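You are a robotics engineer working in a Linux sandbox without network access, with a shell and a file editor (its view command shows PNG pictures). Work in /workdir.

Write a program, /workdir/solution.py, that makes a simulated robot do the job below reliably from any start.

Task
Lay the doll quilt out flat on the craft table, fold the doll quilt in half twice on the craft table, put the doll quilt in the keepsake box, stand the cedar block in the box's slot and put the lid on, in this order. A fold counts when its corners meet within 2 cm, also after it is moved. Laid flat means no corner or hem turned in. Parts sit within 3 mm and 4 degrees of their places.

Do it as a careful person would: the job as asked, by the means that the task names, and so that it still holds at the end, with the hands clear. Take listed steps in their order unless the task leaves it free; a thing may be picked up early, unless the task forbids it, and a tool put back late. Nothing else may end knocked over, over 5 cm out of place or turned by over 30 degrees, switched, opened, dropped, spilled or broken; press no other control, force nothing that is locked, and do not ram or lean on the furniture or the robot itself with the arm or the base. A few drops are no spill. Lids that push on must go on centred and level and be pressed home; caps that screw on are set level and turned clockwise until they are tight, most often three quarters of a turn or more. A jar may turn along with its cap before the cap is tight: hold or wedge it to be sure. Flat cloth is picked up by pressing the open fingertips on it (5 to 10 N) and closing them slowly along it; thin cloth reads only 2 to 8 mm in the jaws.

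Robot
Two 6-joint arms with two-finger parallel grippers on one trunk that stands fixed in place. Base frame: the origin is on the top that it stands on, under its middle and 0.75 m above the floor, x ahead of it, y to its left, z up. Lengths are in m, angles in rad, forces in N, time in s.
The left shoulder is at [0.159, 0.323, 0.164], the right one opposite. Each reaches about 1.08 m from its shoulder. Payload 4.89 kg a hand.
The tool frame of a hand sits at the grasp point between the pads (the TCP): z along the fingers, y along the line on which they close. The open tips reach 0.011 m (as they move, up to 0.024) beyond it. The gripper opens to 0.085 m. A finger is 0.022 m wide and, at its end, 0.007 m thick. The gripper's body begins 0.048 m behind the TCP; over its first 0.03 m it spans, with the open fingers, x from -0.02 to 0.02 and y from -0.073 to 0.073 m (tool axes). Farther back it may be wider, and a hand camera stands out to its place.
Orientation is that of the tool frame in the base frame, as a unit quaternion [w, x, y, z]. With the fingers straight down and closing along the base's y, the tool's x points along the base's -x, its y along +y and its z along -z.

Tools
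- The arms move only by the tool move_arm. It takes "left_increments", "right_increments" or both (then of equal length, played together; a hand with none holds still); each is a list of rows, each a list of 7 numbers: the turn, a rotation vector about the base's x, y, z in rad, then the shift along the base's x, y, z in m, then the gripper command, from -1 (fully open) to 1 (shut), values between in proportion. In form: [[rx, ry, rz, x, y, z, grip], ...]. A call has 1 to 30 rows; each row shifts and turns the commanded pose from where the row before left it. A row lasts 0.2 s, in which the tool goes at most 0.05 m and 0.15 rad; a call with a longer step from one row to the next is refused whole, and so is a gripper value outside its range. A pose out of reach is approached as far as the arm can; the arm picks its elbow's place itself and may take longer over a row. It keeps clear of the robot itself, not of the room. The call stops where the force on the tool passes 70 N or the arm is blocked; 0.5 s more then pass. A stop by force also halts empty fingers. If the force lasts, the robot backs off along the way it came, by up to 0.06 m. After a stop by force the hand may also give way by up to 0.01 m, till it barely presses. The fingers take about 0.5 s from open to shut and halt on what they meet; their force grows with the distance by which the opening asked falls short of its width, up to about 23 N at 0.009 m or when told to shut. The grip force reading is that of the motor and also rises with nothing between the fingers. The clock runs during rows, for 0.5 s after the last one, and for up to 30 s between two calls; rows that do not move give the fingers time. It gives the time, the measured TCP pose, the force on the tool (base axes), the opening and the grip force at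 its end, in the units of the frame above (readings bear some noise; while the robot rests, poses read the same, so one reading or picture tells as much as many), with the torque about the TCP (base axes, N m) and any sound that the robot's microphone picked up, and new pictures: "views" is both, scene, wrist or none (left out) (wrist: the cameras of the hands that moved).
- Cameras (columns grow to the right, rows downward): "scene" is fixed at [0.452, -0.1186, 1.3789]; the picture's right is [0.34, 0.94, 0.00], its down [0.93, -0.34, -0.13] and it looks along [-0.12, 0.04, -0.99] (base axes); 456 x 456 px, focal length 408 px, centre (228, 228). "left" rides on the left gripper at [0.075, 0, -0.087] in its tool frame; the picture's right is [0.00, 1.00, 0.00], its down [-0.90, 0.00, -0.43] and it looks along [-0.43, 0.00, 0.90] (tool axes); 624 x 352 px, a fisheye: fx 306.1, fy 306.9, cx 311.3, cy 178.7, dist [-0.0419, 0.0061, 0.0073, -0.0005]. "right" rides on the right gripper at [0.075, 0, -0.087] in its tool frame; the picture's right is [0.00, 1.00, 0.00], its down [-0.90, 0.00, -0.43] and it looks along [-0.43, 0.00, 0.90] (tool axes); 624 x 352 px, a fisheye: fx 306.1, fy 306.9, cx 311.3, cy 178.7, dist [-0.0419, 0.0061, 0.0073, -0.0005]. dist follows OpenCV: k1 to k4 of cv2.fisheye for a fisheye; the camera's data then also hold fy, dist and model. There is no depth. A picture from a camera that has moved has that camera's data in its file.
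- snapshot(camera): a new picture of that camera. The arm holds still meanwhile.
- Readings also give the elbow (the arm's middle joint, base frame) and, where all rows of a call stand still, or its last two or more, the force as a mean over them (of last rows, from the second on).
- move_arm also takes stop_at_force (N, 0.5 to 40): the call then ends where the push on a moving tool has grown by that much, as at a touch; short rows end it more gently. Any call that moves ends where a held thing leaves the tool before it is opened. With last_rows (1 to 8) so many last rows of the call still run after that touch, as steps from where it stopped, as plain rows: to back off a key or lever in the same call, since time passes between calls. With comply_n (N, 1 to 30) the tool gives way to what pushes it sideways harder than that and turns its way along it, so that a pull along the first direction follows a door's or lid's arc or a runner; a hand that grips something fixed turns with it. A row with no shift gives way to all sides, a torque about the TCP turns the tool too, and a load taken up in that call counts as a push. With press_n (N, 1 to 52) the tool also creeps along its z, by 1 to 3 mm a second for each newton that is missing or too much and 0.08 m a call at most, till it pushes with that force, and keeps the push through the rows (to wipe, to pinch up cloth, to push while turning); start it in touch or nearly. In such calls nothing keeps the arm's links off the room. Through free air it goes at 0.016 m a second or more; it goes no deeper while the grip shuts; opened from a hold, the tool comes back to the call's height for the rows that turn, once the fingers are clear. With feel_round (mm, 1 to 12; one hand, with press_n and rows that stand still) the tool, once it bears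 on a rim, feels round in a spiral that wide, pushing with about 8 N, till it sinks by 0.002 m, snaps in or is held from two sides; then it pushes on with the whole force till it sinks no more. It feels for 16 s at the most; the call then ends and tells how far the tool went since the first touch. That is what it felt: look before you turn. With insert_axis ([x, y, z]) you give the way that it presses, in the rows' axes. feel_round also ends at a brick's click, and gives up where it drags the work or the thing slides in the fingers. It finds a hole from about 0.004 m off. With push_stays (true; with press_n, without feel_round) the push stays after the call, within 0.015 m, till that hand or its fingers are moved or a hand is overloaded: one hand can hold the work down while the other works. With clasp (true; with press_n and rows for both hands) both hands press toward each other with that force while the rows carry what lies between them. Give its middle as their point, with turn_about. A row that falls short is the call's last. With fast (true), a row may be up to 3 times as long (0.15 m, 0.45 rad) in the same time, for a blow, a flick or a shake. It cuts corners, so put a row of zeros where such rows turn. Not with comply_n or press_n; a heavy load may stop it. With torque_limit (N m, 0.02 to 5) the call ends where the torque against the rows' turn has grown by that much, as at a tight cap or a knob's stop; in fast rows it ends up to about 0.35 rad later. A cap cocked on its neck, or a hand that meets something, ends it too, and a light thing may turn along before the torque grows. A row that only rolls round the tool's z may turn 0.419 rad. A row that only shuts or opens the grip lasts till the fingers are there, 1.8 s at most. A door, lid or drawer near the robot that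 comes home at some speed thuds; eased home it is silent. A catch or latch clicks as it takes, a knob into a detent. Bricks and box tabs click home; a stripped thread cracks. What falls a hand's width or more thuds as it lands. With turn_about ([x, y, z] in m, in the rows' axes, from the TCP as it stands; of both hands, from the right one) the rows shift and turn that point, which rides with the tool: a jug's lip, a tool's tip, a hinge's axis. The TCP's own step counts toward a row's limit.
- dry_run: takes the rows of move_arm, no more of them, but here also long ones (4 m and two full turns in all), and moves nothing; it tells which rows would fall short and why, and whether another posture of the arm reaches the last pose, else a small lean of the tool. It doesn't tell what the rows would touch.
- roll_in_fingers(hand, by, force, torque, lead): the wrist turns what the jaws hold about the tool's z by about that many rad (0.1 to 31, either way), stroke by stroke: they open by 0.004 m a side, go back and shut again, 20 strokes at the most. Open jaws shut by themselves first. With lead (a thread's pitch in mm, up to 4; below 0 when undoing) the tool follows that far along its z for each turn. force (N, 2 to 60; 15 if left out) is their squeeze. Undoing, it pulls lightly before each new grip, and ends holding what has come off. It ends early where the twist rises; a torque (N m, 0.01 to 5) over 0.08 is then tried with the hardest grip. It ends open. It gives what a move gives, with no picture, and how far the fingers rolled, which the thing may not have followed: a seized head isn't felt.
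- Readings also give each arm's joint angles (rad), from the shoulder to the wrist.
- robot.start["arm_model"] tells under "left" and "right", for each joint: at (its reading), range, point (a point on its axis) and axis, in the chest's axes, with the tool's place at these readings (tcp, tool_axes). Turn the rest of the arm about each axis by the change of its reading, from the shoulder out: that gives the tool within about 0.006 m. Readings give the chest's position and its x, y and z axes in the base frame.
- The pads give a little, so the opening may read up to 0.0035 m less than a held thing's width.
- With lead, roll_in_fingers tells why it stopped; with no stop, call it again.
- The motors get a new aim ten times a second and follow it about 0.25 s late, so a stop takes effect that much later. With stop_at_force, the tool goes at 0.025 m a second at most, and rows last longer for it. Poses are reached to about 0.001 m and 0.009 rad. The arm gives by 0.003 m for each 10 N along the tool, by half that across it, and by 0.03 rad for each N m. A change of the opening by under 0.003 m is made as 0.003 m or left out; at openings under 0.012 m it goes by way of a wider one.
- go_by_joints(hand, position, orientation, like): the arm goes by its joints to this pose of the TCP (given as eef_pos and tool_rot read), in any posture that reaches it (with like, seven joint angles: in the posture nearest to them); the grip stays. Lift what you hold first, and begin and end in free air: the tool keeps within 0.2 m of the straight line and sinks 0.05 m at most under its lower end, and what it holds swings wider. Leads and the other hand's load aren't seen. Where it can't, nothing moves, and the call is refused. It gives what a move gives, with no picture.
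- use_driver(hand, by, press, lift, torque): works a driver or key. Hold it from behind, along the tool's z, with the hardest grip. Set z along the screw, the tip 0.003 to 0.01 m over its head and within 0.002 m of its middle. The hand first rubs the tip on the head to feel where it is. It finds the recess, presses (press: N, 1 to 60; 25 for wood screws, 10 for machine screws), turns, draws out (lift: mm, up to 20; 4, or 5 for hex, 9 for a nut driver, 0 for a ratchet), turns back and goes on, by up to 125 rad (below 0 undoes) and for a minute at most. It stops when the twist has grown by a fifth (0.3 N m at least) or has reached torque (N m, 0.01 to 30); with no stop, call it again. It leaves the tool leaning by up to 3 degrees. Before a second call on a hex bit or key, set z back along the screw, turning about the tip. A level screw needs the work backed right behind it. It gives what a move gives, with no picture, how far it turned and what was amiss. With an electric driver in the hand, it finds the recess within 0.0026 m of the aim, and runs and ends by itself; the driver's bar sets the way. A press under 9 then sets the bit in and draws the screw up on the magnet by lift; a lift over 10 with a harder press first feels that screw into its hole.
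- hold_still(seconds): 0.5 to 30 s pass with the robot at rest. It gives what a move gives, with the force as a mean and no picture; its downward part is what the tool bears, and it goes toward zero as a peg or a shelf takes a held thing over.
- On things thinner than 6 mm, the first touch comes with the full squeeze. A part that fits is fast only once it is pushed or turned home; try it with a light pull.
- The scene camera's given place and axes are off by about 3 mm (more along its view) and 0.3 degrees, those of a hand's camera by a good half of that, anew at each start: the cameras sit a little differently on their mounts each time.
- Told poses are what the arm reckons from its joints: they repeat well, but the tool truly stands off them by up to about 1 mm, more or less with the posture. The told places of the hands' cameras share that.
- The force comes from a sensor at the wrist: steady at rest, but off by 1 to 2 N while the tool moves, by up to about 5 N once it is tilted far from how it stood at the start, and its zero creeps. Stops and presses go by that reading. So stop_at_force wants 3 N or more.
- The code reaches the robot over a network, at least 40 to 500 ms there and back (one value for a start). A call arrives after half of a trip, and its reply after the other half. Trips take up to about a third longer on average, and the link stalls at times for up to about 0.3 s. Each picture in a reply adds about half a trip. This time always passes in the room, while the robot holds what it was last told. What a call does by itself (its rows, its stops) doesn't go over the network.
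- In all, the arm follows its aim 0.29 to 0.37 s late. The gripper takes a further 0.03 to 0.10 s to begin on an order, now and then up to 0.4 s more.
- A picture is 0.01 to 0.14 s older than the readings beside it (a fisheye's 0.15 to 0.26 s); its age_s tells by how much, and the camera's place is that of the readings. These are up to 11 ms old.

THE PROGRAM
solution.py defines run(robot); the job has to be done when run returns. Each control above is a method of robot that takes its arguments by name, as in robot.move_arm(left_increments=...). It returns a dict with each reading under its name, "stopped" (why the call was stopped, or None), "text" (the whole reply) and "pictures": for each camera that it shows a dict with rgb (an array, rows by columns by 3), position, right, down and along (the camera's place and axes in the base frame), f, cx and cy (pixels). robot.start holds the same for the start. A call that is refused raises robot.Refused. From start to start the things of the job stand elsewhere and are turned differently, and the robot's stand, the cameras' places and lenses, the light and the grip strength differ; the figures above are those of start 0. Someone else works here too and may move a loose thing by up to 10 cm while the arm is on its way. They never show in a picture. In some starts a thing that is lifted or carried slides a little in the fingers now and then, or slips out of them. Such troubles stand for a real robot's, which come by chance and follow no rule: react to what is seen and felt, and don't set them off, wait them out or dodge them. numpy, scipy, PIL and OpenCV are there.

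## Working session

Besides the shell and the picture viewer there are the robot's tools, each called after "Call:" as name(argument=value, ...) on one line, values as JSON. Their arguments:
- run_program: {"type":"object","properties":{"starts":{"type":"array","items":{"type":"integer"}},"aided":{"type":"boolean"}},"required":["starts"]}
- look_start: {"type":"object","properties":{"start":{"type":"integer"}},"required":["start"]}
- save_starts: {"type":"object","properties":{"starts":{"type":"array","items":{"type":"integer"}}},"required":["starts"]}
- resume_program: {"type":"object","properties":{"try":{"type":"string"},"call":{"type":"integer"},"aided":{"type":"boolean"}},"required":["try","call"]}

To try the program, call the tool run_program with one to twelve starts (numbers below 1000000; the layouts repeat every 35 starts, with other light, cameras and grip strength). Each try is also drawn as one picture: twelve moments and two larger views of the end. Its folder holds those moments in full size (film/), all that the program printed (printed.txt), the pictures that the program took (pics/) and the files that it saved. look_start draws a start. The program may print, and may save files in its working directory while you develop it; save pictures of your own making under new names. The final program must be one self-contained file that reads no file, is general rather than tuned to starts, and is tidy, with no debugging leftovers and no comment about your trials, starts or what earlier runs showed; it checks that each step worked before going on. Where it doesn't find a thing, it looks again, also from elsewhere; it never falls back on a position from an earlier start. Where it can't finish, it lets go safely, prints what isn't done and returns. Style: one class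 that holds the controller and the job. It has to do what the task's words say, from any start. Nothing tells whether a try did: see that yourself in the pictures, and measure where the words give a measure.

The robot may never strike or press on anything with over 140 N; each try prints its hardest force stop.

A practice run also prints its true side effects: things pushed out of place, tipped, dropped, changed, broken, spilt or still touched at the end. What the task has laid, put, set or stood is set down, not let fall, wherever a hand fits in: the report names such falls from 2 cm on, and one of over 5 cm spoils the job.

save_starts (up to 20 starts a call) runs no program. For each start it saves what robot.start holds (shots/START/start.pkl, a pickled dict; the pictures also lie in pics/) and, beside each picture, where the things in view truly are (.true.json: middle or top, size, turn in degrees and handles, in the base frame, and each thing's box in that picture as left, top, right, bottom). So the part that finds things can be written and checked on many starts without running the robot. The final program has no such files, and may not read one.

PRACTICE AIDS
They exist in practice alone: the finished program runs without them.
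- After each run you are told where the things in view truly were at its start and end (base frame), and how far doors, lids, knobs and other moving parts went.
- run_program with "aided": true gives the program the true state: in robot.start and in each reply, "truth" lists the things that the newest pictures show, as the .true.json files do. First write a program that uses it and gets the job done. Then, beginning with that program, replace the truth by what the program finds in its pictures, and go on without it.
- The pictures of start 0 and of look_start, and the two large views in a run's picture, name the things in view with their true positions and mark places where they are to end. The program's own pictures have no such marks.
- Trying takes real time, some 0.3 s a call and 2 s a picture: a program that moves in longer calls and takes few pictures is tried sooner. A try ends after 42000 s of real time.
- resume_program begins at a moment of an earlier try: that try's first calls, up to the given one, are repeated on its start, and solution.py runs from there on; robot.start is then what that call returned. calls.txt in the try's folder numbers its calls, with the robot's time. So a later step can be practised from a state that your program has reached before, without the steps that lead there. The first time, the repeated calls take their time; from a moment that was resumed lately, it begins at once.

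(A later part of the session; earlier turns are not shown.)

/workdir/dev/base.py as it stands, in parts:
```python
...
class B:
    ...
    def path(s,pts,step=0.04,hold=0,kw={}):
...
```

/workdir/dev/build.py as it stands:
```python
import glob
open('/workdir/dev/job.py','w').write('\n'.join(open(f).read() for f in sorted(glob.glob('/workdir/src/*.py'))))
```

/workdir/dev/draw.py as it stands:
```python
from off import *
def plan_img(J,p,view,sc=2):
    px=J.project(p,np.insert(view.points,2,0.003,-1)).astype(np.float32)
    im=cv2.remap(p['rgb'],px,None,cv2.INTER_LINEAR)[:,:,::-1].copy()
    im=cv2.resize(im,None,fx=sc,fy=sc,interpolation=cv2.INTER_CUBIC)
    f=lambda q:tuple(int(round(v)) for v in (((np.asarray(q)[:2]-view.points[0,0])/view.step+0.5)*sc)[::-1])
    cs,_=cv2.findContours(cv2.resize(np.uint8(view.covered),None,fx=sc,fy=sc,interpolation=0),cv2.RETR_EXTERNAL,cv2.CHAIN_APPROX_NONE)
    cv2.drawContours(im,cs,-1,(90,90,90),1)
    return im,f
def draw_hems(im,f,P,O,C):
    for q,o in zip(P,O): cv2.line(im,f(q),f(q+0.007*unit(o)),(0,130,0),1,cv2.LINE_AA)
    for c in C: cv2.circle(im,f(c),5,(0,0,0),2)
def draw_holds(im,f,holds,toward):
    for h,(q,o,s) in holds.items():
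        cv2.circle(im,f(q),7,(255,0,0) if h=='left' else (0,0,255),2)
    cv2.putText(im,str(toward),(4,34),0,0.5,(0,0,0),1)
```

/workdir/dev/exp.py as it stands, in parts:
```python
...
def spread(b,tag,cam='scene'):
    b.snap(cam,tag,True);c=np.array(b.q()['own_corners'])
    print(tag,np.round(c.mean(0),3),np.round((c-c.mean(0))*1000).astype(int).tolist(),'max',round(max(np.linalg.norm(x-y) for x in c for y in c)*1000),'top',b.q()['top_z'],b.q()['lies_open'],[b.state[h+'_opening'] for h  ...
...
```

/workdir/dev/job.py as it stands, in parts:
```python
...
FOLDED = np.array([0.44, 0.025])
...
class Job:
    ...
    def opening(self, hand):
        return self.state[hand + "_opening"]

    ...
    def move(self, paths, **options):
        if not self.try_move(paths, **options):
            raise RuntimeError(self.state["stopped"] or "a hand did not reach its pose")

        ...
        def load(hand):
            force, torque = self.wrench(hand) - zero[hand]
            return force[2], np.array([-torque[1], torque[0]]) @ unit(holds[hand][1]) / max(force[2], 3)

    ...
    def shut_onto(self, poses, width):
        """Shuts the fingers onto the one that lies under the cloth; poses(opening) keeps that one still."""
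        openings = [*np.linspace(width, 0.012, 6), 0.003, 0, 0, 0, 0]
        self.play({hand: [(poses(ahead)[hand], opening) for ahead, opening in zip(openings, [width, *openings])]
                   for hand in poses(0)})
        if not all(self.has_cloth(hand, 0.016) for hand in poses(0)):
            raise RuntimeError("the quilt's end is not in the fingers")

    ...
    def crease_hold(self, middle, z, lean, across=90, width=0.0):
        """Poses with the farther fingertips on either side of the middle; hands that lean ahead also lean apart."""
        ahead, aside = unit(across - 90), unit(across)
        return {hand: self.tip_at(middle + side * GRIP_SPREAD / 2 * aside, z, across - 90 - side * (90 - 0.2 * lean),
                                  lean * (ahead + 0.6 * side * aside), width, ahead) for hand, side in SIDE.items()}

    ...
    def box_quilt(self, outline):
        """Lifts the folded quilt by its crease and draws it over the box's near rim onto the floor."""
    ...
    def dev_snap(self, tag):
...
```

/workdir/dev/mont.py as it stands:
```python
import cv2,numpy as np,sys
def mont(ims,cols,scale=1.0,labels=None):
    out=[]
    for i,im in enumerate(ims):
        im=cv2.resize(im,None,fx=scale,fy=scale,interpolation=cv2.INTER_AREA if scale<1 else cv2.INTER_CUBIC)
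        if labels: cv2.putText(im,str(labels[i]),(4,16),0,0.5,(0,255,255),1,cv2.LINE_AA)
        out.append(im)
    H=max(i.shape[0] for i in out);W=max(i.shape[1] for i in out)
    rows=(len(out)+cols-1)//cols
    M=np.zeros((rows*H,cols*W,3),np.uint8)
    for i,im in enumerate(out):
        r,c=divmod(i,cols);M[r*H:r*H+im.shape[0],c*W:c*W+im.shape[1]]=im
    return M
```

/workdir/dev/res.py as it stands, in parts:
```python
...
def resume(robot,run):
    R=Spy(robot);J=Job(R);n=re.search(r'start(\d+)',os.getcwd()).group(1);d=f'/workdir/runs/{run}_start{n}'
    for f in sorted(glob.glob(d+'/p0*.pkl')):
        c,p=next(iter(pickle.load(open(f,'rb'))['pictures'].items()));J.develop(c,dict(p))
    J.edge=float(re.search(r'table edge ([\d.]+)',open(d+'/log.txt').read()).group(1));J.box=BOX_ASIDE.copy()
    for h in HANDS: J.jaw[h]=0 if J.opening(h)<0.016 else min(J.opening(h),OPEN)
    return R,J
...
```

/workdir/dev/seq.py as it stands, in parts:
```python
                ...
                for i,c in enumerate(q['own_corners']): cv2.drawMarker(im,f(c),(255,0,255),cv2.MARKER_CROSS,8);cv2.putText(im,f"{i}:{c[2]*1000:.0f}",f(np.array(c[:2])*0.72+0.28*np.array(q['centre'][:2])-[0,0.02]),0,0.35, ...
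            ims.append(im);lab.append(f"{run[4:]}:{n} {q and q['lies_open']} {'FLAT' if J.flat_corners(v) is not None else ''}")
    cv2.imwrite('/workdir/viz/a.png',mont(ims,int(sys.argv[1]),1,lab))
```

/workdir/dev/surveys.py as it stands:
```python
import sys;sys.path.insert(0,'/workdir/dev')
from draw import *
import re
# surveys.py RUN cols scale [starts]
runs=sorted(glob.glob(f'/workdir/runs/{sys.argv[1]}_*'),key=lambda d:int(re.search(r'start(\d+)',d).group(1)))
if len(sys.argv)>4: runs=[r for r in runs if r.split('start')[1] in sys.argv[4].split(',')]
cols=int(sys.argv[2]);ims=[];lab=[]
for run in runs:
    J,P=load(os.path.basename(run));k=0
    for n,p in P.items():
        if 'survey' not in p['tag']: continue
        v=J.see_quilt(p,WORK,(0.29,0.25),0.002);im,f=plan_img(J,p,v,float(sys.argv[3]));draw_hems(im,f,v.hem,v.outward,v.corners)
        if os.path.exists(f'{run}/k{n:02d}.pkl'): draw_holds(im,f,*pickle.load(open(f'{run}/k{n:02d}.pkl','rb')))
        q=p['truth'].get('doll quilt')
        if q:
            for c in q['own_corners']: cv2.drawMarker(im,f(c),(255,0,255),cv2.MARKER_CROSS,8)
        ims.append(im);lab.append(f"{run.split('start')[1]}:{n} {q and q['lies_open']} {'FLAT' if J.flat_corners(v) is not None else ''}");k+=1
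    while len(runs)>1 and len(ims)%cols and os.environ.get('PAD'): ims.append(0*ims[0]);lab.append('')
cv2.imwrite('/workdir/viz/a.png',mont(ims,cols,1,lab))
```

```bash
cd /workdir; cat src/40_find_rigid.py src/60_rigid_steps.py
```

```text
    # ------------------------------------------------------------------ finding box, lid and block

    def match_outline(self, picture, z, spot):
        """The rough place of the box's or the lid's outline near the spot, or None."""
        points = self.grid(spot, 0.44, 0.005)
        wood = self.wood(self.sample(picture, points, z)) * (points[..., 0] > 0.12)
        offsets = self.grid((0, 0), 0.23, 0.005)
        best, score = None, 0.4
        for yaw in range(0, 180, 5):
            beyond = gap(np.array([0, 0, yaw]), offsets)
            inner, outer = (beyond < 0) & (beyond > -0.03), (beyond > 0) & (beyond < 0.02)
            match = cv2.filter2D(wood, -1, inner / inner.sum() - outer / outer.sum(),
                                 borderType=cv2.BORDER_CONSTANT)
            match[length(points - spot[:2]) > 0.25] = 0
            if match.max() > score:
                best, score = np.array([*points.reshape(-1, 2)[match.argmax()], yaw]), match.max()
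        return best

    def fit_outline(self, picture, z, place):
        """Fits the outline's four edges; gives the place and the share of the edges that agree."""
        normals = np.repeat([(1, 0), (-1, 0), (0, 1), (0, -1)], 20, 0)
        tangents = normals[:, ::-1] * [-1, 1]
        edge = (normals + tangents * np.tile(np.linspace(-0.9, 0.9, 20), 4)[:, None]) * BOX_HALF
        model = np.column_stack([normals, (tangents * -edge).sum(1), np.ones(len(edge))])
        for reach in (0.02, 0.008):
            across = np.arange(-reach, reach, 0.0005)
            points = (edge[:, None, None] + normals[:, None, None] * across[:, None, None]
                      + tangents[:, None, None] * np.linspace(-0.005, 0.005, 7)[:, None])
            colour = self.sample(picture, placed(place, points), z).mean(2)
            profile = np.clip(colour[..., 0] + colour[..., 1], -0.05, 0.35)
            slope = cv2.GaussianBlur(-np.gradient(profile, axis=1), (13, 1), 2.5)
            found = across[slope.argmax(1)]
            fit = least_squares(lambda p: model @ p - found, np.zeros(4), loss="cauchy", f_scale=0.001)
            place = np.array([*placed(place, fit.x[:2]), place[2] + np.degrees(fit.x[2])])
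        self.dev_grow = fit.x[3]
        return place, np.mean((np.abs(fit.fun) < 0.002) & (slope.max(1) > 0.005)) * (abs(fit.x[3]) < 0.006)

    def has_knob(self, picture, z, place):
        ring = unit(np.arange(0, 360, 15))[None]
        knob, beside, around = (self.sample(picture, place[:2] + ring * radius, z + KNOB)[0]
                                for radius in (0.009, 0.026, 0.07))
        return (np.median(beside, 0) - np.median(knob, 0))[:2].sum() > 0.1 and np.mean(self.wood(around) > 0.3) > 0.7

    def toward_slot(self, picture, box):
        """The empty box's place, with the yaw chosen so that the slot lies on its +y side."""
        points = self.grid((0, SLOT_OFFSET), (0.036, 0.007), 0.001)

        def crossings(place):
            shade = np.median(self.sample(picture, placed(place, points), SLOT_Z)[..., 2], 1)
            return np.sum((shade[2:] - shade[:-2]) ** 2)

        return max(box, box + [0, 0, 180], key=crossings)

    def find(self, hand, spot, lid, z, exact=False):
        """The place of the lid or the box whose outline lies at height z, looked for about the spot.

        An exact place is the mean of two views half a turn apart, in which the errors of the
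        camera's mounting cancel.
        """
        for step in ((0, 0), (0.06, -0.12), (0.06, 0.12), (0, 0)):
            aim, spin = np.asarray(spot[:2]) + step, None
            for _ in range(3):
                picture = self.look(hand, aim, z + 0.4, spin)
                place = self.match_outline(picture, z, aim)
                if place is None:
                    break
                place, share = self.fit_outline(picture, z, place)
                if share > 0.6 and length(place[:2] - aim) < 0.07 and self.has_knob(picture, z, place) == lid:
                    if len(spot) > 2:
                        place[2] = spot[2] + wrap(place[2] - spot[2], 180)
                    elif not lid:
                        place = self.toward_slot(picture, place)
                    if not exact:
                        return place
                    views = [self.fit_outline(self.look(hand, place, z + 0.36, place[2] + turn), z, place)
                             for turn in (0, 180)]
                    if min(share for _, share in views) > 0.6:
                        return np.mean([place for place, _ in views], 0)
                aim, spin = place[:2], self.spin_for(hand, place, place[2], 180)
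        raise RuntimeError("the %s was not found" % ("lid" if lid else "box"))

    def find_box(self, exact=False):
        self.box = self.find("right", self.box, False, RIM_Z, exact)

    def find_lid(self, exact=False):
        self.lid = self.find("left", self.lid, True, LID_Z, exact)

    def find_knob(self, hand, spot):
        """The top of the lid's knob, which also tells where a lid is that does not lie flat."""
        pictures = [self.look(hand, spot[:2] + 0.07 * unit(turn), 0.38) for turn in (0, 120, 240)]
        points, levels = self.grid(spot, 0.22, 0.002), np.arange(0.04, 0.115, 0.004)
        radius = length(self.grid((0, 0), 0.04, 0.002))
        knob, around = radius < 0.013, (radius > 0.018) & (radius < 0.04)
        match = np.array([np.min([cv2.filter2D(self.sample(picture, points, z)[..., :2].sum(-1), -1,
                                               around / around.sum() - knob / knob.sum())
                                  for picture in pictures], 0) for z in levels])
        if match.max() < 0.1:
            raise RuntimeError("the lid's knob was not found")
        level, row, column = np.unravel_index(match.argmax(), match.shape)
        return np.array([*points[row, column], levels[level]])

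    def block_pixels(self, picture, spot, within):
        """The pixels of the cedar-coloured patch of the block's size nearest to the spot, or None."""
        scale = length(picture["position"] - [*spot[:2], 0.03]) / picture["f"]
        red, blue, bright = np.moveaxis(picture["colour"], -1, 0)
        glare = np.clip((picture["rgb"][..., 0] - 235.0) / 15, 0, 1)
        cedar = (np.minimum(red - 0.04, red + blue / 2) > 0.11 - 0.11 * glare) & (blue < 0.08)
        # Against the box or the lid, the block shows only by being lighter than the wood around it.
        wood = np.zeros(red.shape, np.float32)
        for place, z in ((self.lid, 0), (self.lid, LID_Z), (self.box, 0), (self.box, RIM_Z)):
            points = placed(place, self.grid((0, 0), BOX_HALF + 0.003, 0.002)).reshape(-1, 2)
            pixels = self.project(picture, np.insert(points, 2, z, 1)).astype(np.int32)
            cv2.polylines(wood, pixels[:, None, None].repeat(2, 1), False, 1, 5)
        wood *= (red > -0.02) & (blue < 0.08)
        glow = np.maximum(red + 0.6 * bright - 0.3 * blue, -0.2)
        usual = cv2.GaussianBlur(np.dstack([glow * wood, wood]), (0, 0), 0.035 / scale)
        cedar &= (wood == 0) | (glow > usual[..., 0] / (usual[..., 1] + 1e-6) + 0.13)
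        count, labels, stats, middles = cv2.connectedComponentsWithStats(cv2.erode(np.uint8(cedar), np.ones((4, 4))))
        area = stats[:, cv2.CC_STAT_AREA] * scale ** 2
        off = length(middles - self.project(picture, np.array([*spot[:2], 0.03]))) * scale
        fitting = [i for i in range(1, count) if 0.0002 < area[i] < 0.005 and off[i] < within]
        if not fitting:
            return None
        # The patch is grown through glare and shade up to the next edge.
        away = cv2.distanceTransform(np.uint8(labels != min(fitting, key=off.__getitem__)), cv2.DIST_L2, 3)
        unsure = (away < 4) | (away * scale < 0.035) & ((glare > 0.3) & (red + blue > -0.12) | (wood > 0))
        seeds = np.where(away == 0, 1, np.where(unsure, 0, 2)).astype(np.int32)
        return np.argwhere(cv2.watershed(np.ascontiguousarray(picture["rgb"]), seeds) == 1)[:, ::-1]

    def fit_block(self, views, spot):
        """The block's middle and axes (length, thickness, height) that match its outline in all views."""
        corners = BLOCK / 2 * np.array([(i, j, k) for i in (-1, 1) for j in (-1, 1) for k in (-1, 1)])
        directions = unit(np.arange(0, 360, 15)).T
        extents = [(pixels @ directions).max(0) for _, pixels in views]
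        ground = 0.012 if max(gap(self.box, spot) < 0, gap(self.lid, spot) < 0) else 0.0

        def middle(p):
            rise = np.hypot(Rotation.from_rotvec(p[2:5]).as_matrix()[2], 0.05)
            return np.array([*p[:2] * 0.1, ground + rise @ BLOCK / 2])

        def misfit(p):
            points = middle(p) + Rotation.from_rotvec(p[2:5]).apply(corners)
            return np.concatenate([((self.project(picture, points) + p[6:]) @ directions).max(0) + p[5] - extent
                                   for (picture, _), extent in zip(views, extents)])

        guesses = [Rotation.from_euler("ZXY", [yaw, *tip], degrees=True).as_rotvec()
                   for yaw in range(0, 180, 45) for tip in ((0, 0), (90, 0), (0, 90))]
        fit = min((least_squares(misfit, [*spot * 10, *guess, 0, 0, 0], loss="soft_l1", max_nfev=40)
                   for guess in guesses), key=lambda fit: fit.cost)
        fit = least_squares(misfit, fit.x, loss="cauchy", max_nfev=40)
        self.dev_fit = np.median(np.abs(fit.fun)), *fit.x[5:]
        if np.median(np.abs(fit.fun)) > 2 or abs(fit.x[5]) > 6:
            return None
        return middle(fit.x), Rotation.from_rotvec(fit.x[2:5]).as_matrix()

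    def measure_block(self, hand, spot):
        """The block's middle and axes from views round the spot, or None."""
        views = []
        for turn in (-135, -45, 45, 135):
            self.travel({hand: [*spot, 0.19, self.heading(hand, spot) + turn, 0, 0]}, jaw=OPEN)
            picture = self.snap(hand)
            pixels = self.block_pixels(picture, spot, 0.04)
            if pixels is not None:
                views.append((picture, pixels))
        return self.fit_block(views, spot) if len(views) > 1 else None

    def find_block(self):
        """The hand that reaches the block, and the block's middle and axes."""
        for hand, place in (("left", (0.6, 0.38)), ("right", HANDOVER), ("right", self.box[:2]),
                            ("left", (0.5, 0.25)), ("right", (0.3, -0.15))):
            picture = self.look(hand, place, 0.42)
            pixels = self.block_pixels(picture, place, 0.25)
            if pixels is not None:
                points = self.grid(place, 0.35, 0.003).reshape(-1, 2)
                off = length(self.project(picture, np.insert(points, 2, 0.025, 1)) - pixels.mean(0))
                spot = points[off.argmin()]
                nearer = "left" if spot[1] > HANDOVER[1] + 0.05 else "right"
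                if nearer != hand:
                    self.park(hand)
                hand = nearer
                block = self.measure_block(hand, spot)
                if block is not None:
                    return hand, block
            self.park(hand)
        raise RuntimeError("the cedar block was not found")

    def block_is_slotted(self):
        """Whether a light face of the block's size hides the slot, which is dark when empty."""
        self.find_box()
        picture = self.look("right", placed(self.box, (0, SLOT_OFFSET)), 0.3)
        top, *beside = (np.median(self.sample(picture, placed(self.box, self.grid(
            (x, SLOT_OFFSET), (0.018, 0.004), 0.002)), FLOOR_Z + BLOCK[2]) @ [1, 0, 1]) for x in (0, -0.055, 0.055))
        self.robot.note("slotted", top - np.mean(beside), top, np.array(beside))
        return top > np.mean(beside) + 0.13
    # ------------------------------------------------------------------ box, lid and block

    def slide_box(self, goal):
        """Takes the box by a long wall and slides it to the goal."""
        for _ in range(5):
            self.find_box()
            turn = wrap(goal[2] - self.box[2], 180)
            if length(goal[:2] - self.box[:2]) < 0.015 and abs(turn) < 5:
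                return
            outward = self.box[2] + (180 if abs(wrap(self.box[2] + turn / 2)) > 90 else 0)
            spin = self.spin_for("right", self.box, outward + 90 + turn / 2, 180) - turn / 2
            path = [[*(self.box[:2] + (goal[:2] - self.box[:2]) * min(1, 2 * t)
                       + unit(outward + turn * t) * (BOX_HALF[0] - 0.004)), RIM_Z - 0.004, spin + turn * t, 0, 0]
                    for t in np.linspace(0, 1, 9)]
            self.travel({"right": np.add(path[0], [0, 0, 0.04, 0, 0, 0])}, jaw=0.035)
            if not self.touch("right", 0.04, force=8):
                self.grip(["right"], 0)
                if 0.004 < self.opening("right") < 0.014:
                    self.try_move({"right": path[1:]}, speed=0.06)
                    self.box = np.array([*goal[:2], self.box[2] + turn])
                self.grip(["right"], 0.035)
            self.move({"right": self.shifted("right", z=0.08)})
        raise RuntimeError("the box could not be slid to its place")

    def make_room(self):
        """Moves the box, and the lid if need be, off the part of the table on which the quilt is spread."""
        self.slide_box(BOX_ASIDE)
        self.park("right")
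        self.robot.tag = 'lid'
        self.find_lid()
        if placed(self.lid, BOX_HALF * [(1, 1), (1, -1), (-1, 1), (-1, -1)])[:, 1].min() < WORK[1] + 0.225:
            turn = wrap(-self.lid[2], 90)
            self.take_knob("left", [*self.lid[:2], LID_Z + KNOB], self.heading("left", self.lid))
            self.lay_lid("left", LID_ASIDE, turn, 0.1)
            self.find_lid()

    def set_down(self, hand, depth, width):
        """Lowers what the hand holds till it is borne, lets go and draws back."""
        if not self.touch(hand, depth):
            raise RuntimeError("nothing bore what was being set down")
        self.release(hand, width)

    def release(self, hand, width):
        self.grip([hand], width)
        self.move({hand: self.shifted(hand, *attitude(*self.pose(hand)[3:])[:, 2] * -0.07)}, speed=0.1)

    def take_block(self, hand, middle, axes):
        """Grips the block, and gives the lean at which it then stands upright."""
        axes = axes * np.copysign(1, axes[2])
        top = axes[2].argmax()
        across = 1 if top == 0 else 0
        spin = self.spin_for(hand, middle, bearing(axes[:, across]) + 90, 180)
        lean = unit(bearing(axes[:, top])) * np.degrees(np.arccos(min(axes[2, top], 1)))
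        lean *= length(lean) > 9 and gap(self.box, middle) > 0
        if top != 2:
            middle, lean = middle - 0.003 * axes[:, top], lean - 20 * unit(spin)
        pose = self.tip_at(middle[:2], middle[2], spin, lean, BLOCK[across])
        above = pose - [*attitude(*pose[3:])[:, 2] * 0.035, 0, 0, 0]
        self.travel({hand: above}, height=0.13, jaw=BLOCK[across] + 0.018)
        self.try_move({hand: pose}, stop_at_force=5)
        if self.pose(hand)[2] > pose[2] + 0.008:
            raise RuntimeError("the fingers met something over the block")
        self.grip([hand], 0)
        if abs(self.opening(hand) - BLOCK[across]) > 0.004:
            raise RuntimeError("the cedar block is not in the fingers")
        return 0 if top == 2 else 70

    def stand_block(self, hand, lean, height):
        """Stands the held block upright where both hands reach it."""
        width = self.opening(hand)
        spin = 18 * SIDE[hand]
        goal = self.tip_at(HANDOVER, BLOCK[2] / 2 + 0.014, spin, lean * unit(spin), width)
        self.travel({hand: goal}, height=height, speed=0.12)
        self.set_down(hand, 0.03, width + 0.02)

    def put_block(self):
        """Stands the cedar block in the box's slot."""
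        if self.block_is_slotted():
            return
        self.park("right")
        hand, block = self.find_block()
        self.robot.note('block', block[0], block[1][2], np.round(self.dev_fit, 1))
        if hand == "left" or abs(block[1][2, 2]) < 0.98 or gap(self.box, block[0]) < 0.05:
            self.stand_block(hand, self.take_block(hand, *block), 0.095 if hand == "left" else 0.125)
            self.park(hand)
            block = self.measure_block("right", HANDOVER)
            if block is None or abs(block[1][2, 2]) < 0.98:
                raise RuntimeError("the cedar block does not stand where it was set down")
        self.find_box(exact=True)
        self.take_block("right", *block)
        z = self.pose("right")[2] + FLOOR_Z
        slot = placed(self.box, (0, SLOT_OFFSET))
        spin = self.spin_for("right", slot, self.box[2] + 90, 180)
        self.travel({"right": [*slot, z + 0.065, spin, 0, 0]}, height=z + 0.075, speed=0.1, wait=2)
        borne = self.touch("right", 0.07)
        self.robot.note('touch', self.pose("right")[2] - z)
        if 0.008 < self.pose("right")[2] - z < 0.03:
            self.play({"right": [(self.pose("right"), 0)] * 3}, press_n=8, feel_round=5)
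            self.robot.note('felt', self.pose("right")[2] - z)
        if self.pose("right")[2] - z > 0.008 or not borne:
            self.stand_block("right", 0, 0.125)
            raise RuntimeError("the cedar block did not go into the slot")
        self.release("right", BLOCK[0] + 0.012)
        if not self.block_is_slotted():
            raise RuntimeError("the cedar block is not in the slot")

    def take_knob(self, hand, top, spin):
        """Takes the lid by its knob, whose top is at this point."""
        self.travel({hand: [*top[:2], top[2] + 0.035, spin, 0, 0]}, jaw=0.05)
        self.touch(hand, 0.039, force=8)
        if self.pose(hand)[2] > top[2] + 0.013:
            raise RuntimeError("the fingers met something over the lid")
        self.grip([hand], 0)
        if not 0.02 < self.opening(hand) < 0.04:
            raise RuntimeError("the lid's knob is not in the fingers")

    def carry_lid(self, hand, goal, height):
        try:
            self.travel({hand: goal}, height=height, speed=0.1, wait=2)
        finally:
            self.lid = self.pose(hand)[:2]

    def lay_lid(self, hand, point, turn, height):
        """Carries the held lid to this point of the table, turning it on the way, and lays it down."""
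        self.carry_lid(hand, [*point[:2], LID_Z + KNOB + 0.02, self.pose(hand)[3] + turn, 0, 0], height)
        self.set_down(hand, 0.035, 0.05)
        self.park(hand)

    def free_lid(self):
        """Lays a lid that has come to rest against the box, or askew on it, flat on the table."""
        hand = "left" if self.lid[1] > 0.1 else "right"
        top = self.find_knob(hand, self.lid)
        self.take_knob(hand, top, self.spin_for(hand, top, bearing(self.box[:2] - top[:2]) + 90, 180))
        self.lay_lid(hand, (0.36, max(0.28, self.box[1] + 0.42)), 0, 0.17)

    def seat_lid(self, z, spin):
        """Dips one corner of the held lid into the box, pushes it against both walls and levels it."""
        first, second = (np.array([*unit(spin + turn), 0, 0, 0, 0]) for turn in (45, 135))
        over = np.array([*self.box[:2], z + 0.024, spin, *2 * unit(spin + 90)])
        self.carry_lid("left", over - 0.003 * (first + second), z + 0.035)
        self.touch("left", 0.022)
        pose = self.pose("left")
        self.try_move({"left": [pose + 0.009 * first, pose + 0.009 * (first + second)]}, speed=0.008, wait=2)
        pose = self.pose("left") - 0.002 * (first + second)
        self.try_move({"left": [*pose[:2], pose[2] - 0.009, spin, 0, 0]}, speed=0.008, wait=2)
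        self.try_move({"left": self.shifted("left", z=0.002)}, wait=2)
        self.release("left", 0.05)

    def put_lid(self):
        """Sets the lid on the box."""
        try:
            self.find_lid(exact=True)
        except RuntimeError:
            self.park("left")
            self.free_lid()
            self.find_lid(exact=True)
        self.park("left")
        self.find_box(exact=True)
        self.park("right")
        rest, turn = self.lid, wrap(self.box[2] - self.lid[2], 180)
        middle = self.heading("left", (self.lid + self.box) / 2) - turn / 2
        spin = middle + wrap(self.lid[2] + 45 - middle, 90)
        self.take_knob("left", [*self.lid[:2], LID_Z + KNOB], spin)
        self.seat_lid(self.pose("left")[2] + LID_RISE, spin + turn)
        self.grip(["left"], 0)
        self.touch("left", 0.06, force=8)
        top = self.pose("left")[:3] - [0, 0, self.overhang(0) + 0.001]
        self.robot.note("knob", top * 1000, self.wrench("left")[0])
        self.move({"left": self.shifted("left", z=0.03)})
        rise = top[2] - (LID_Z + LID_RISE + KNOB)
        if rise > 0.002:
            self.take_knob("left", top, spin + turn)
            self.lay_lid("left", rest, -turn, top[2] + 0.025)
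        if abs(rise) > 0.002:
            raise RuntimeError("the lid is not home on the box")
```

```bash
cd /workdir; cat dev/first.py dev/full.py dev/res.py dev/harness.py dev/final.py; cat dev/t_bias.py
```

```text
import sys;sys.path.insert(0,'/workdir/dev')
from harness import *
@guarded
def run(robot):
    R=Spy(robot);J=Job(R);J.look_round()
    if J.succeeds(J.pack_quilt): print('OK',spread(R)[0])
    else: J.succeeds(J.let_go)
import sys,os;sys.path.insert(0,'/workdir/dev')
from harness import *
FORCE=(57,58,59)
@guarded
def run(robot):
    R=Spy(robot);J=Job(R)
    R.note(os.getcwd())
    if any(os.getcwd().endswith(f'start{n}') for n in FORCE):
        real=J.pack_quilt;n=[0]
        def twice():
            n[0]+=1;real()
            if n[0]==1: raise RuntimeError('forced')
        J.pack_quilt=twice
    J.work()
    R.note('END',J.state['clock'],*[(k,R.truth[k]['centre'],R.truth[k]['yaw'],R.truth[k]['tilt']) for k in ('keepsake box','cedar block','keepsake box lid') if k in R.truth])
from harness import *
import os,glob,re
def resume(robot,run):
    R=Spy(robot);J=Job(R);n=re.search(r'start(\d+)',os.getcwd()).group(1);d=f'/workdir/runs/{run}_start{n}'
    for f in sorted(glob.glob(d+'/p0*.pkl')):
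        c,p=next(iter(pickle.load(open(f,'rb'))['pictures'].items()));J.develop(c,dict(p))
    J.edge=float(re.search(r'table edge ([\d.]+)',open(d+'/log.txt').read()).group(1));J.box=BOX_ASIDE.copy()
    for h in HANDS: J.jaw[h]=0 if J.opening(h)<0.016 else min(J.opening(h),OPEN)
    return R,J
def corners(R): return np.array(R.truth['doll quilt']['own_corners'])
import sys,pickle,time;sys.path.insert(0,'/workdir/dev')
from job import *
import job
np.set_printoptions(precision=3,suppress=True,linewidth=200)
def variant():
    f='/workdir/dev/counter';n=int(open(f).read());open(f,'w').write(str(n+1));return n
class Spy:
    def __init__(s,r): s.r=r;s.start=r.start;s.Refused=r.Refused;s.truth={};s.n=0;s.tag='';s.log=open('log.txt','w')
    def note(s,*a): print(*a,file=s.log,flush=True)
    def quilt(s):
        q=s.truth.get('doll quilt')
        return q and (q['lies_open'],q['top_z'])
    def keep(s,o): pickle.dump(o,open(f'k{s.n:02d}.pkl','wb'))
    def __getattr__(s,name):
        def f(**k):
            o=getattr(s.r,name)(**k)
            for t in o.get('truth') or []:
                if 'centre' in t: s.truth[t['name']]=t
            if name=='snapshot':
                s.n+=1;pickle.dump(o,open(f'p{s.n:02d}_{s.tag}.pkl','wb'))
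            for l in o['text'].split('\n'):
                if 'reach' in l or 'sound' in l or 'heard' in l: s.note('   !',s.n,s.tag,l[:160])
            if o.get('stopped') and 'as was asked' not in o['stopped']: s.note('   stopped',s.n,s.tag,o['stopped'][:120])
            return o
        return f
def err(J,name,place,period=180):
    t=J.robot.truth.get(name)
    return t and np.round([*(place[:2]-t['centre'][:2])*1000,wrap(place[2]-t['yaw'],period)],1)
def st(J,h): return f"{h[0]} {J.pose(h)} f{J.state[h+'_wrist_force']} t{J.state[h+'_torque']} w{J.opening(h)}"

def guarded(f):
    import traceback
    def run(robot):
        try: f(robot)
        except Exception as e: print('EXC',repr(e)[:150],[f'{x.name}:{x.lineno}' for x in traceback.extract_tb(e.__traceback__)][-5:])
    return run
def clear_quilt(J):
    c=J.robot.truth['doll quilt']['centre'];J.travel({'right':[c[0],c[1],0.07,90,0,0]},jaw=OPEN);J.touch('right',0.045,6);J.grip(['right'],0)
    J.try_move({'right':[[c[0],c[1],0.12,90,0,0],[0.25,-0.05,0.12,90,0,0],[0.2,-0.1,0.06,90,0,0]]});J.grip(['right'],OPEN);J.park('right')
def spread(R):
    c=np.array(R.truth['doll quilt']['own_corners']);return round(length(c[:,None]-c).max()*1000),np.round((c-c.mean(0))*1000).astype(int).tolist(),R.quilt()
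def pairs(R):
    c=np.array(R.truth['doll quilt']['own_corners']);c=c[np.argsort(c[:,0])];return np.round((c[::2]-c[1::2])*1000).astype(int).tolist(),R.quilt()
import re,subprocess,sys,ast
subprocess.run([sys.executable,'/workdir/dev/build.py'])
s=open('/workdir/dev/job.py').read()
s=re.sub(r"    def dev_\w+\(.*?\n(?=    def |    # ---)", "", s, flags=re.S)
s='\n'.join(l for l in s.split('\n') if not re.search(r"self\.robot\.(note|keep|tag)|self\.dev_",l))
s=s.rstrip()+'\n\n\ndef run(robot):\n    Job(robot).work()\n'
ast.parse(s)
assert 'truth' not in s and 'dev_' not in s and 'open(' not in s
open('/workdir/solution.py','w').write(s)
print(len(s.split('\n')),'lines; longest',max(map(len,s.split('\n'))))
import sys,glob,pickle,os,re
import numpy as np
def q(d,n):
    o=pickle.load(open(glob.glob(f'{d}/p{n:02d}_*.pkl')[0],'rb'))
    return next((np.array(t['own_corners'])*1000 for t in o.get('truth') or [] if t['name']=='doll quilt' and 'own_corners' in t),None)
A={'half':[],'quarter':[],'boxed':[]}
fmt=lambda a:' '.join(','.join(str(int(round(x))) for x in r) for r in a)
for d in sorted(glob.glob(f'/workdir/runs/{sys.argv[1]}_start*')):
    line=''
    for tag,n,t in re.findall(r'^FOLD (\w+) (\d+) .*true (\d+)',open(d+'/log.txt').read(),re.M):
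        n=int(n)
        if tag=='half':
            if line: print(line)
            c=q(d,n-2);m=c[:,:2]-c[:,:2].mean(0);order=[(m@w).argmax() for w in((-1,1),(1,1),(1,-1),(-1,-1))]
            line=f"{d.split('start')[1]}:{n} id{''.join(map(str,order))} z {fmt([c[order,2]])}"
        c=q(d,n)[order];r=np.array([c[1]-c[0],c[2]-c[3]]) if tag=='half' else c[1:]-c[0]
        line+=f" | {tag[0]}{t}: {fmt(r)}"
        if int(t)<24: A[tag].append(r)
    if line: print(line)
for tag,L in A.items():
    if L: print(tag,len(L),'mean',fmt(np.mean(L,0)),'sd',fmt(np.std(L,0)))
```

```bash
cd /workdir; python dev/build.py; sed -i 's/flat_corners/flat_field/g' dev/seq.py dev/surveys.py; cat > solution.py <<'E'
import sys;sys.path.insert(0,'/workdir/dev')
from res import *
@guarded
def run(robot):
    R,J=resume(robot,'099');b=pickle.load(open('/workdir/runs/099_start95/p39_boxed.pkl','rb'))['truth']
    b=[t for t in b if t['name']=='keepsake box' and 'centre' in t][0];J.box=np.array([*b['centre'][:2],b['yaw']])
    edge=np.array([J.edge,FOLDED[1]]);hold=edge+[0.005,0];self=J
    def take(outline):
        R.snapshot(camera='left');print(spread(R))
        for lean in (38, 46, 28):
            print(self.opening("left"), self.opening("right"))
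            if self.opening("left") < 0.009:
                break
            self.move({"left": self.crease_hold(hold, 0.008, lean, width=0.024)["left"]}, jaw=0.024, speed=0.03, wait=1)
            self.shut_onto(lambda opening: {"left": self.crease_hold(hold, 0.008, lean, width=opening)["left"]}, 0.024)
        J.dev_snap('shut');print(spread(R))
        return edge
    J.take_crease=take;J.box_quilt(None);print(spread(R))
E
cat runs/103_start95/log.txt; grep -n "FOLD\|shut\|dragged" runs/099_start95/log.txt | head -12
```

```text
    shut 2 tips [740, 95, 11] [739, -45, 8] w 0.0044 0.0121 f [ 0.5 -2.1  9.8] [-4.3  0.5  0.8] corners [594, 116, 4] [592, 120, 2] [588, 115, 1] [609, 126, 6]
    hang 3 tips [590, 95, 257] [591, -45, 260] w 0.0041 0.0116 f [-0.3 -1.4 -0.1] [ 0.8  1.1 -0.4] corners [584, 111, 107] [584, 118, 104] [588, 117, 104] [577, 122, 130]
    before 4 tips [350, -261, 259] [349, -401, 260] w 0.0041 0.0116 f [-0.1 -0.7 -0.2] [ 0.8  1.5 -0.4] corners [343, -243, 109] [343, -236, 106] [346, -237, 106] [337, -232, 132]
    down 6 tips [578, -265, 24] [577, -405, 23] w 0.0041 0.0116 f [-0.5 -1.   0.4] [0.3 1.2 0.9] corners [432, -243, 10] [433, -238, 9] [433, -237, 7] [449, -233, 13]
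    off 8 tips [609, -265, 141] [606, -406, 141] w 0.0299 0.0287 f [-0.8  0.  -0.2] [ 0.6 -0.2  0.1] corners [432, -244, 10] [433, -238, 9] [433, -237, 7] [449, -234, 13]
7:  dragged {'left': array([-1.7,  0.1,  3.8]), 'right': array([-1.7,  0.3,  5.5])}
13:FOLD half 14 269.8 true 9 excess [11.  1.] bare 9 whole 0.92 tip 12 corners [[630, 110, 1], [254, 108, 1], [259, 115, 3], [628, 114, 3]]
18:    shut 18 tips [594, 106, 16] [596, -25, 84] w 0.0024 0.0024 f [2.8 0.  4.1] [-0.9 -0.8 -0.5] corners [615, 124, 35] [260, 111, 3] [256, 105, 1] [613, 126, 32]
23:FOLD quarter 27 361.2 true 12 excess [0. 5.] bare 12 whole 0.93 tip 12 corners [[0, 0, 1], [4, 5, 2], [6, 0, 4], [10, 5, 6]]
24:  dragged {'left': array([-1.9, -0.7,  4.1]), 'right': array([-0.8,  0. ,  4.3])}
25:    dragged 28 tips [715, 94, 53] [716, -44, 51] w 0.0 0.0 f [-0.5 -0.3 -0.4] [ 0.7  0.4 -0.2] corners [587, 114, 4] [586, 119, 2] [582, 114, 1] [592, 119, 6]
27:    shut 31 tips [740, 94, 8] [739, -45, 8] w 0.0136 0.0121 f [ 2.5 -1.7  4.2] [-4.4  0.2  0.8] corners [588, 113, 4] [586, 117, 2] [582, 112, 1] [593, 117, 6]
32:FOLD boxed 39 430.8 true 147 excess [-26. 102.] bare 10 whole 0.00 tip 27 corners [[0, 0, 7], [2, -3, 9], [-45, -123, 42], [-44, -132, 53]]
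57:  dragged {'left': array([1.4, 1.1, 4.8]), 'right': array([2.7, 0.5, 6.7])}
63:  dragged {'left': array([1.6, 0.4, 6.6]), 'right': array([ 1.9, -0.3,  3.5])}
69:  dragged {'left': array([-1.7,  1.2,  3. ]), 'right': array([-1.2,  0.3,  4.9])}
76:  dragged {'left': array([-0.7,  0.6, -0.1]), 'right': array([0.1, 0.3, 2.1])}
```

Call:
resume_program(try="runs/099_start95", call=165, aided=true)

```text
start 95: the program ran to its end; ended at 430 s after 23 calls; force stops 0; side effects: none; picture: runs/104_start95/film.png
truly, at the start (base frame, m): doll quilt middle [0.417, 0.044, 0.02], its own corners [[0.438, 0.013, 0.001], [0.511, 0.098, 0.007], [0.396, 0.168, 0.001], [0.307, -0.068, 0.002]], 28% lying open; craft table top [0.34, 0.05, 0.0], turned 90.0 degrees; keepsake box top [0.467, -0.24, 0.006], turned -86.0 degrees; keepsake box middle [0.486, -0.239, 0.032], turned -86.0 degrees; cedar block middle [0.605, 0.406, 0.009], turned 96.0 degrees; keepsake box lid middle [0.407, 0.426, 0.022], turned -162.0 degrees
truly, at the end (base frame, m): doll quilt middle [0.523, -0.329, 0.01], its own corners [[0.434, -0.242, 0.01], [0.434, -0.238, 0.009], [0.433, -0.238, 0.007], [0.452, -0.232, 0.013]], 25% lying open; keepsake box top [0.52, -0.334, 0.006], turned -1.0 degrees; keepsake box middle [0.52, -0.315, 0.032], turned -1.0 degrees; cedar block middle [0.605, 0.406, 0.009], turned 96.0 degrees; keepsake box lid middle [0.332, 0.55, 0.022], turned 180.0 degrees
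(13, [[1, -2, 1], [-1, 2, -1], [-5, -3, -2], [6, 2, 3]], (0.26, 0.032))
0.0136 0.0121
0.0133 0.0121
0.0128 0.0121
(27, [[-3, -3, 1], [-5, 1, -1], [-9, -4, -2], [15, 7, 3]], (0.24, 0.042))
(21, [[-4, -5, 0], [-4, -1, -1], [-5, -1, -3], [14, 5, 3]], (0.25, 0.03))
```

```bash
cd /workdir; cat runs/104_start95/log.txt; ls runs/104_start95; cat dev/multi.py; python dev/multi.py 2 1.2 104_95:1,2,3,4 && echo ok
```

```text
    shut 3 tips [740, 95, 10] [739, -45, 8] w 0.0044 0.0121 f [ 0.1 -1.4  8.1] [-4.1  0.8  0.5] corners [594, 117, 4] [592, 121, 2] [588, 116, 1] [612, 127, 6]
    hang 4 tips [590, 95, 257] [590, -44, 260] w 0.0041 0.0116 f [-0.1 -1.7  0.1] [ 0.3  0.9 -0.9] corners [586, 114, 111] [586, 120, 106] [588, 117, 105] [582, 122, 131]
    before 5 tips [350, -262, 260] [349, -401, 259] w 0.0041 0.0116 f [-0.4 -0.6 -0.2] [0.8 1.5 0.1] corners [346, -241, 113] [347, -235, 108] [349, -238, 107] [346, -233, 133]
    down 7 tips [579, -265, 24] [577, -406, 24] w 0.0041 0.0116 f [-0.8 -0.7  0.7] [-0.2  1.   0.5] corners [434, -242, 10] [434, -237, 8] [433, -238, 7] [453, -232, 12]
    off 9 tips [609, -265, 141] [606, -406, 142] w 0.0299 0.0287 f [-0.3 -0.2 -0.3] [ 0.6  0.6 -0.2] corners [434, -242, 10] [434, -238, 9] [433, -238, 7] [452, -232, 13]
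calls.txt
film
film.png
log.txt
p01_.pkl
p02_shut.pkl
p03_shut.pkl
p04_hang.pkl
p05_before.pkl
p06_down.pkl
p07_down.pkl
p08_off.pkl
p09_off.pkl
pics
printed.txt
solution.py
import sys,glob,pickle,os
sys.path.insert(0,'/workdir/dev')
from mont import *
# multi.py cols scale RUN:ids ...
ims=[];lab=[]
for a in sys.argv[3:]:
    run,ids=a.split(':');d='/workdir/runs/'+run.replace('_','_start')
    fs={int(os.path.basename(f)[1:].split('_')[0]):f for f in glob.glob(d+'/p*.pkl')}
    for n in ids.split(','):
        o=pickle.load(open(fs[int(n)],'rb'));c,p=next(iter(o['pictures'].items()))
        ims.append(p['rgb'][:,:,::-1].copy());lab.append(run+' '+os.path.basename(fs[int(n)])[:-4]+' '+c[0])
cv2.imwrite('/workdir/viz/a.png',mont(ims,int(sys.argv[1]),float(sys.argv[2]),lab))
ok
```

View /workdir/viz/a.png

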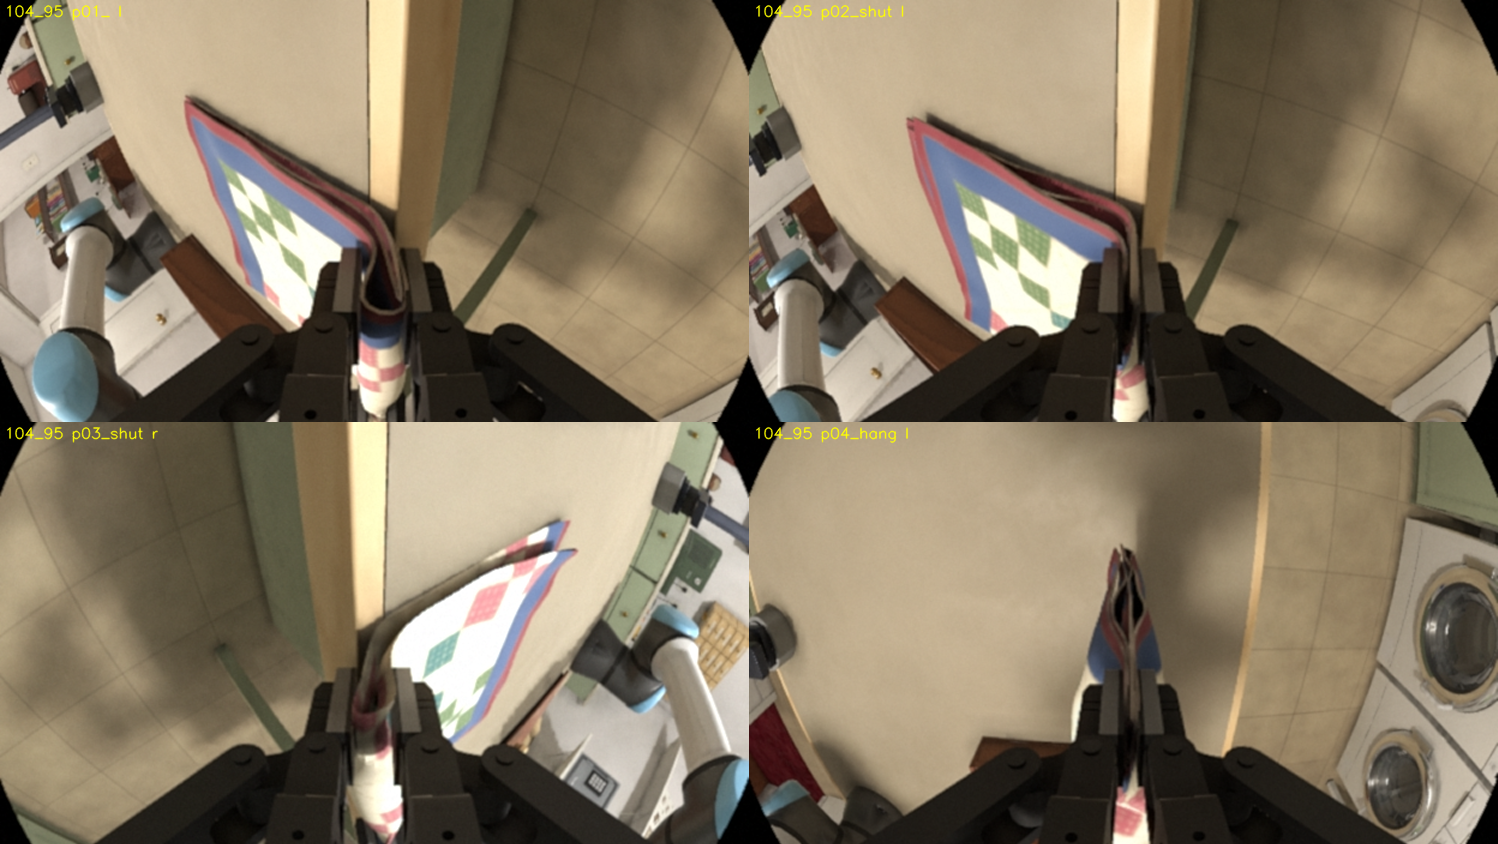

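```bash
cd /workdir; cat > dev/t_quant.py <<'E'
import sys,glob,re,ast
import numpy as np
rows=[]
for run in sys.argv[1:]:
  for d in sorted(glob.glob(f'/workdir/runs/{run}_start*')):
    q=None;w=None;dr=None;k=0
    for l in open(d+'/log.txt'):
        if l.startswith('FOLD quarter'): q=np.array(ast.literal_eval(l.split('corners ')[1]));w=None;k+=1;sh=None
        elif q is not None and l.startswith('    shut'):
            w=[float(x)*1000 for x in re.search(r' w ([\d.]+) ([\d.]+)',l).groups()]
            c=np.array(ast.literal_eval('['+l.split('corners ')[1].replace('] [','],[')+']'));c=c[np.argsort(c[:,2])];sh=c-c[0]
        elif q is not None and l.startswith('FOLD boxed'):
            b=np.array(ast.literal_eval(l.split('corners ')[1]));t=int(re.search(r'true (\d+)',l).group(1))
            if w: rows.append((q[3,0],q[2,0]-q[1,0],f"{d[14:]:12s} #{k} outer {q[3,0]:3d} inner {q[2,0]-q[1,0]:3d} | w {w[0]:4.1f} {w[1]:4.1f} | shut o {sh[3,0]:3d} i {sh[2,0]-sh[1,0]:3d} | boxed o {b[3,0]:3d} i {b[2,0]-b[1,0]:3d}  true {t:3d}  q {q[1:,:2].tolist()} b {b[1:,:2].tolist()}"))
            q=None
for r in sorted(rows): print(r[2])
E
python dev/t_quant.py 097 098 099
```

```text
099_start91  #4 outer -15 inner  -2 | w  6.5  6.5 | shut o  -7 i  -2 | boxed o  -3 i  -5  true  16  q [[-18, 34], [-20, 28], [-15, 31]] b [[-7, 2], [-12, -5], [-3, -1]]
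098_start52  #1 outer -11 inner  -2 | w  6.5  4.8 | shut o -10 i  -8 | boxed o   7 i  11  true  22  q [[0, 8], [-2, 4], [-11, -4]] b [[9, 3], [20, 8], [7, 6]]
098_start54  #1 outer  -6 inner  10 | w  6.5  4.9 | shut o  -5 i  15 | boxed o  -6 i  10  true  14  q [[-3, 5], [7, 7], [-6, 0]] b [[-4, 3], [6, 10], [-6, 4]]
098_start55  #1 outer  -5 inner  -4 | w  6.5  4.7 | shut o   0 i  -1 | boxed o  -7 i  -6  true  11  q [[-7, 7], [-11, 2], [-5, 6]] b [[-5, 2], [-11, -1], [-7, 4]]
098_start46  #1 outer  -5 inner  -1 | w  6.4  4.5 | shut o   1 i   0 | boxed o  -4 i  -2  true  16  q [[-6, 4], [-7, -3], [-5, 7]] b [[-6, 1], [-8, -2], [-4, 8]]
098_start50  #1 outer  -3 inner   3 | w  6.5  5.3 | shut o  -3 i   3 | boxed o  -8 i   0  true  11  q [[-9, 7], [-6, 0], [-3, 9]] b [[-10, 3], [-10, -2], [-8, 3]]
098_start49  #1 outer  -2 inner   0 | w  6.8  4.9 | shut o   1 i   0 | boxed o  -6 i  -4  true   9  q [[-4, 8], [-4, 3], [-2, 7]] b [[-4, 3], [-8, -2], [-6, 2]]
099_start64  #1 outer   0 inner   1 | w  6.1  4.7 | shut o   0 i   2 | boxed o  -6 i  -3  true  11  q [[-7, 5], [-6, -4], [0, 3]] b [[-7, 2], [-10, -4], [-6, -1]]
099_start67  #1 outer   1 inner   2 | w  7.5  5.2 | shut o   4 i   2 | boxed o  -4 i  -1  true   9  q [[-8, 6], [-6, 3], [1, 10]] b [[-8, 3], [-9, 0], [-4, 5]]
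099_start62  #2 outer   1 inner   5 | w 12.5  5.2 | shut o   1 i   7 | boxed o -42 i -35  true 128  q [[7, 3], [12, 1], [1, -5]] b [[-12, -4], [-47, -114], [-42, -112]]
099_start57  #2 outer   1 inner   8 | w  6.9 12.3 | shut o   0 i   9 | boxed o  -6 i   3  true  20  q [[-7, -11], [1, -4], [1, 3]] b [[-12, -14], [-9, -12], [-6, -4]]
099_start65  #2 outer   2 inner   1 | w  6.4  4.1 | shut o   4 i   0 | boxed o -11 i  -3  true  16  q [[-5, 0], [-4, 1], [2, 6]] b [[-6, 1], [-9, 6], [-11, 10]]
099_start57  #1 outer   2 inner   5 | w  5.7  6.0 | shut o   2 i -18 | boxed o  -5 i  -3  true  12  q [[3, 4], [8, 4], [2, -3]] b [[-8, -1], [-11, 0], [-5, -1]]
099_start95  #2 outer   2 inner   6 | w  5.6 12.1 | shut o   7 i   5 | boxed o  -1 i  -8  true  14  q [[-5, 3], [1, -7], [2, 0]] b [[-3, 3], [-11, -6], [-1, 1]]
099_start65  #3 outer   3 inner  -6 | w  6.4  4.1 | shut o   4 i  -6 | boxed o   0 i  -9  true  16  q [[3, -1], [-3, -2], [3, 3]] b [[2, -2], [-7, 1], [0, 8]]
099_start58  #1 outer   3 inner   5 | w  7.2  5.3 | shut o   4 i   5 | boxed o  -2 i   0  true   9  q [[-6, 8], [-1, 3], [3, 13]] b [[-6, 5], [-6, 0], [-2, 8]]
099_start61  #1 outer   4 inner -15 | w 12.4  5.6 | shut o   9 i -13 | boxed o  -3 i -13  true  19  q [[5, 3], [-10, 2], [4, 16]] b [[-6, -4], [-19, -3], [-3, 5]]
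099_start69  #1 outer   4 inner   1 | w  6.7  5.6 | shut o   7 i   1 | boxed o   1 i  -3  true  13  q [[-1, 1], [0, -9], [4, 5]] b [[-4, 0], [-7, -2], [1, 6]]
098_start48  #1 outer   4 inner   2 | w  7.3 10.4 | shut o   4 i   2 | boxed o   0 i  -6  true  12  q [[1, 1], [3, -4], [4, -1]] b [[5, 6], [-1, -1], [0, -1]]
099_start59  #1 outer   4 inner   5 | w  6.1  5.6 | shut o   2 i   5 | boxed o -11 i  -1  true  19  q [[-2, -14], [3, -6], [4, -1]] b [[-12, -6], [-13, -13], [-11, -12]]
099_start62  #1 outer   5 inner   6 | w 11.9  4.3 | shut o   6 i  14 | boxed o -46 i -35  true 125  q [[3, 2], [9, 5], [5, 2]] b [[-11, -5], [-46, -111], [-46, -103]]
099_start65  #1 outer   6 inner   6 | w  6.0  4.1 | shut o   9 i   6 | boxed o   2 i   0  true  17  q [[-5, 6], [1, 11], [6, 14]] b [[-6, 4], [-6, 6], [2, 14]]
099_start59  #2 outer   6 inner  11 | w 12.8 14.4 | shut o   8 i  11 | boxed o   1 i   2  true  21  q [[-6, 3], [5, -7], [6, -1]] b [[-6, -3], [-4, -15], [1, -15]]
098_start53  #1 outer   7 inner -35 | w  5.9  8.1 | shut o   8 i -33 | boxed o  -4 i -12  true  15  q [[34, -36], [-1, -5], [7, 1]] b [[-2, 3], [-14, -2], [-4, 5]]
099_start91  #3 outer   8 inner -10 | w 13.5  9.2 | shut o   8 i  -9 | boxed o -39 i  25  true 128  q [[20, -21], [10, 6], [8, -1]] b [[5, 14], [30, -111], [-39, -88]]
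099_start58  #3 outer   8 inner  17 | w 12.0  9.6 | shut o  10 i  17 | boxed o  15 i   4  true  25  q [[-5, 1], [12, -7], [8, 4]] b [[11, 3], [15, -16], [15, 9]]
099_start95  #1 outer  10 inner   2 | w 13.6 12.1 | shut o  11 i   2 | boxed o -44 i -47  true 147  q [[4, 5], [6, 0], [10, 5]] b [[2, -3], [-45, -123], [-44, -132]]
```

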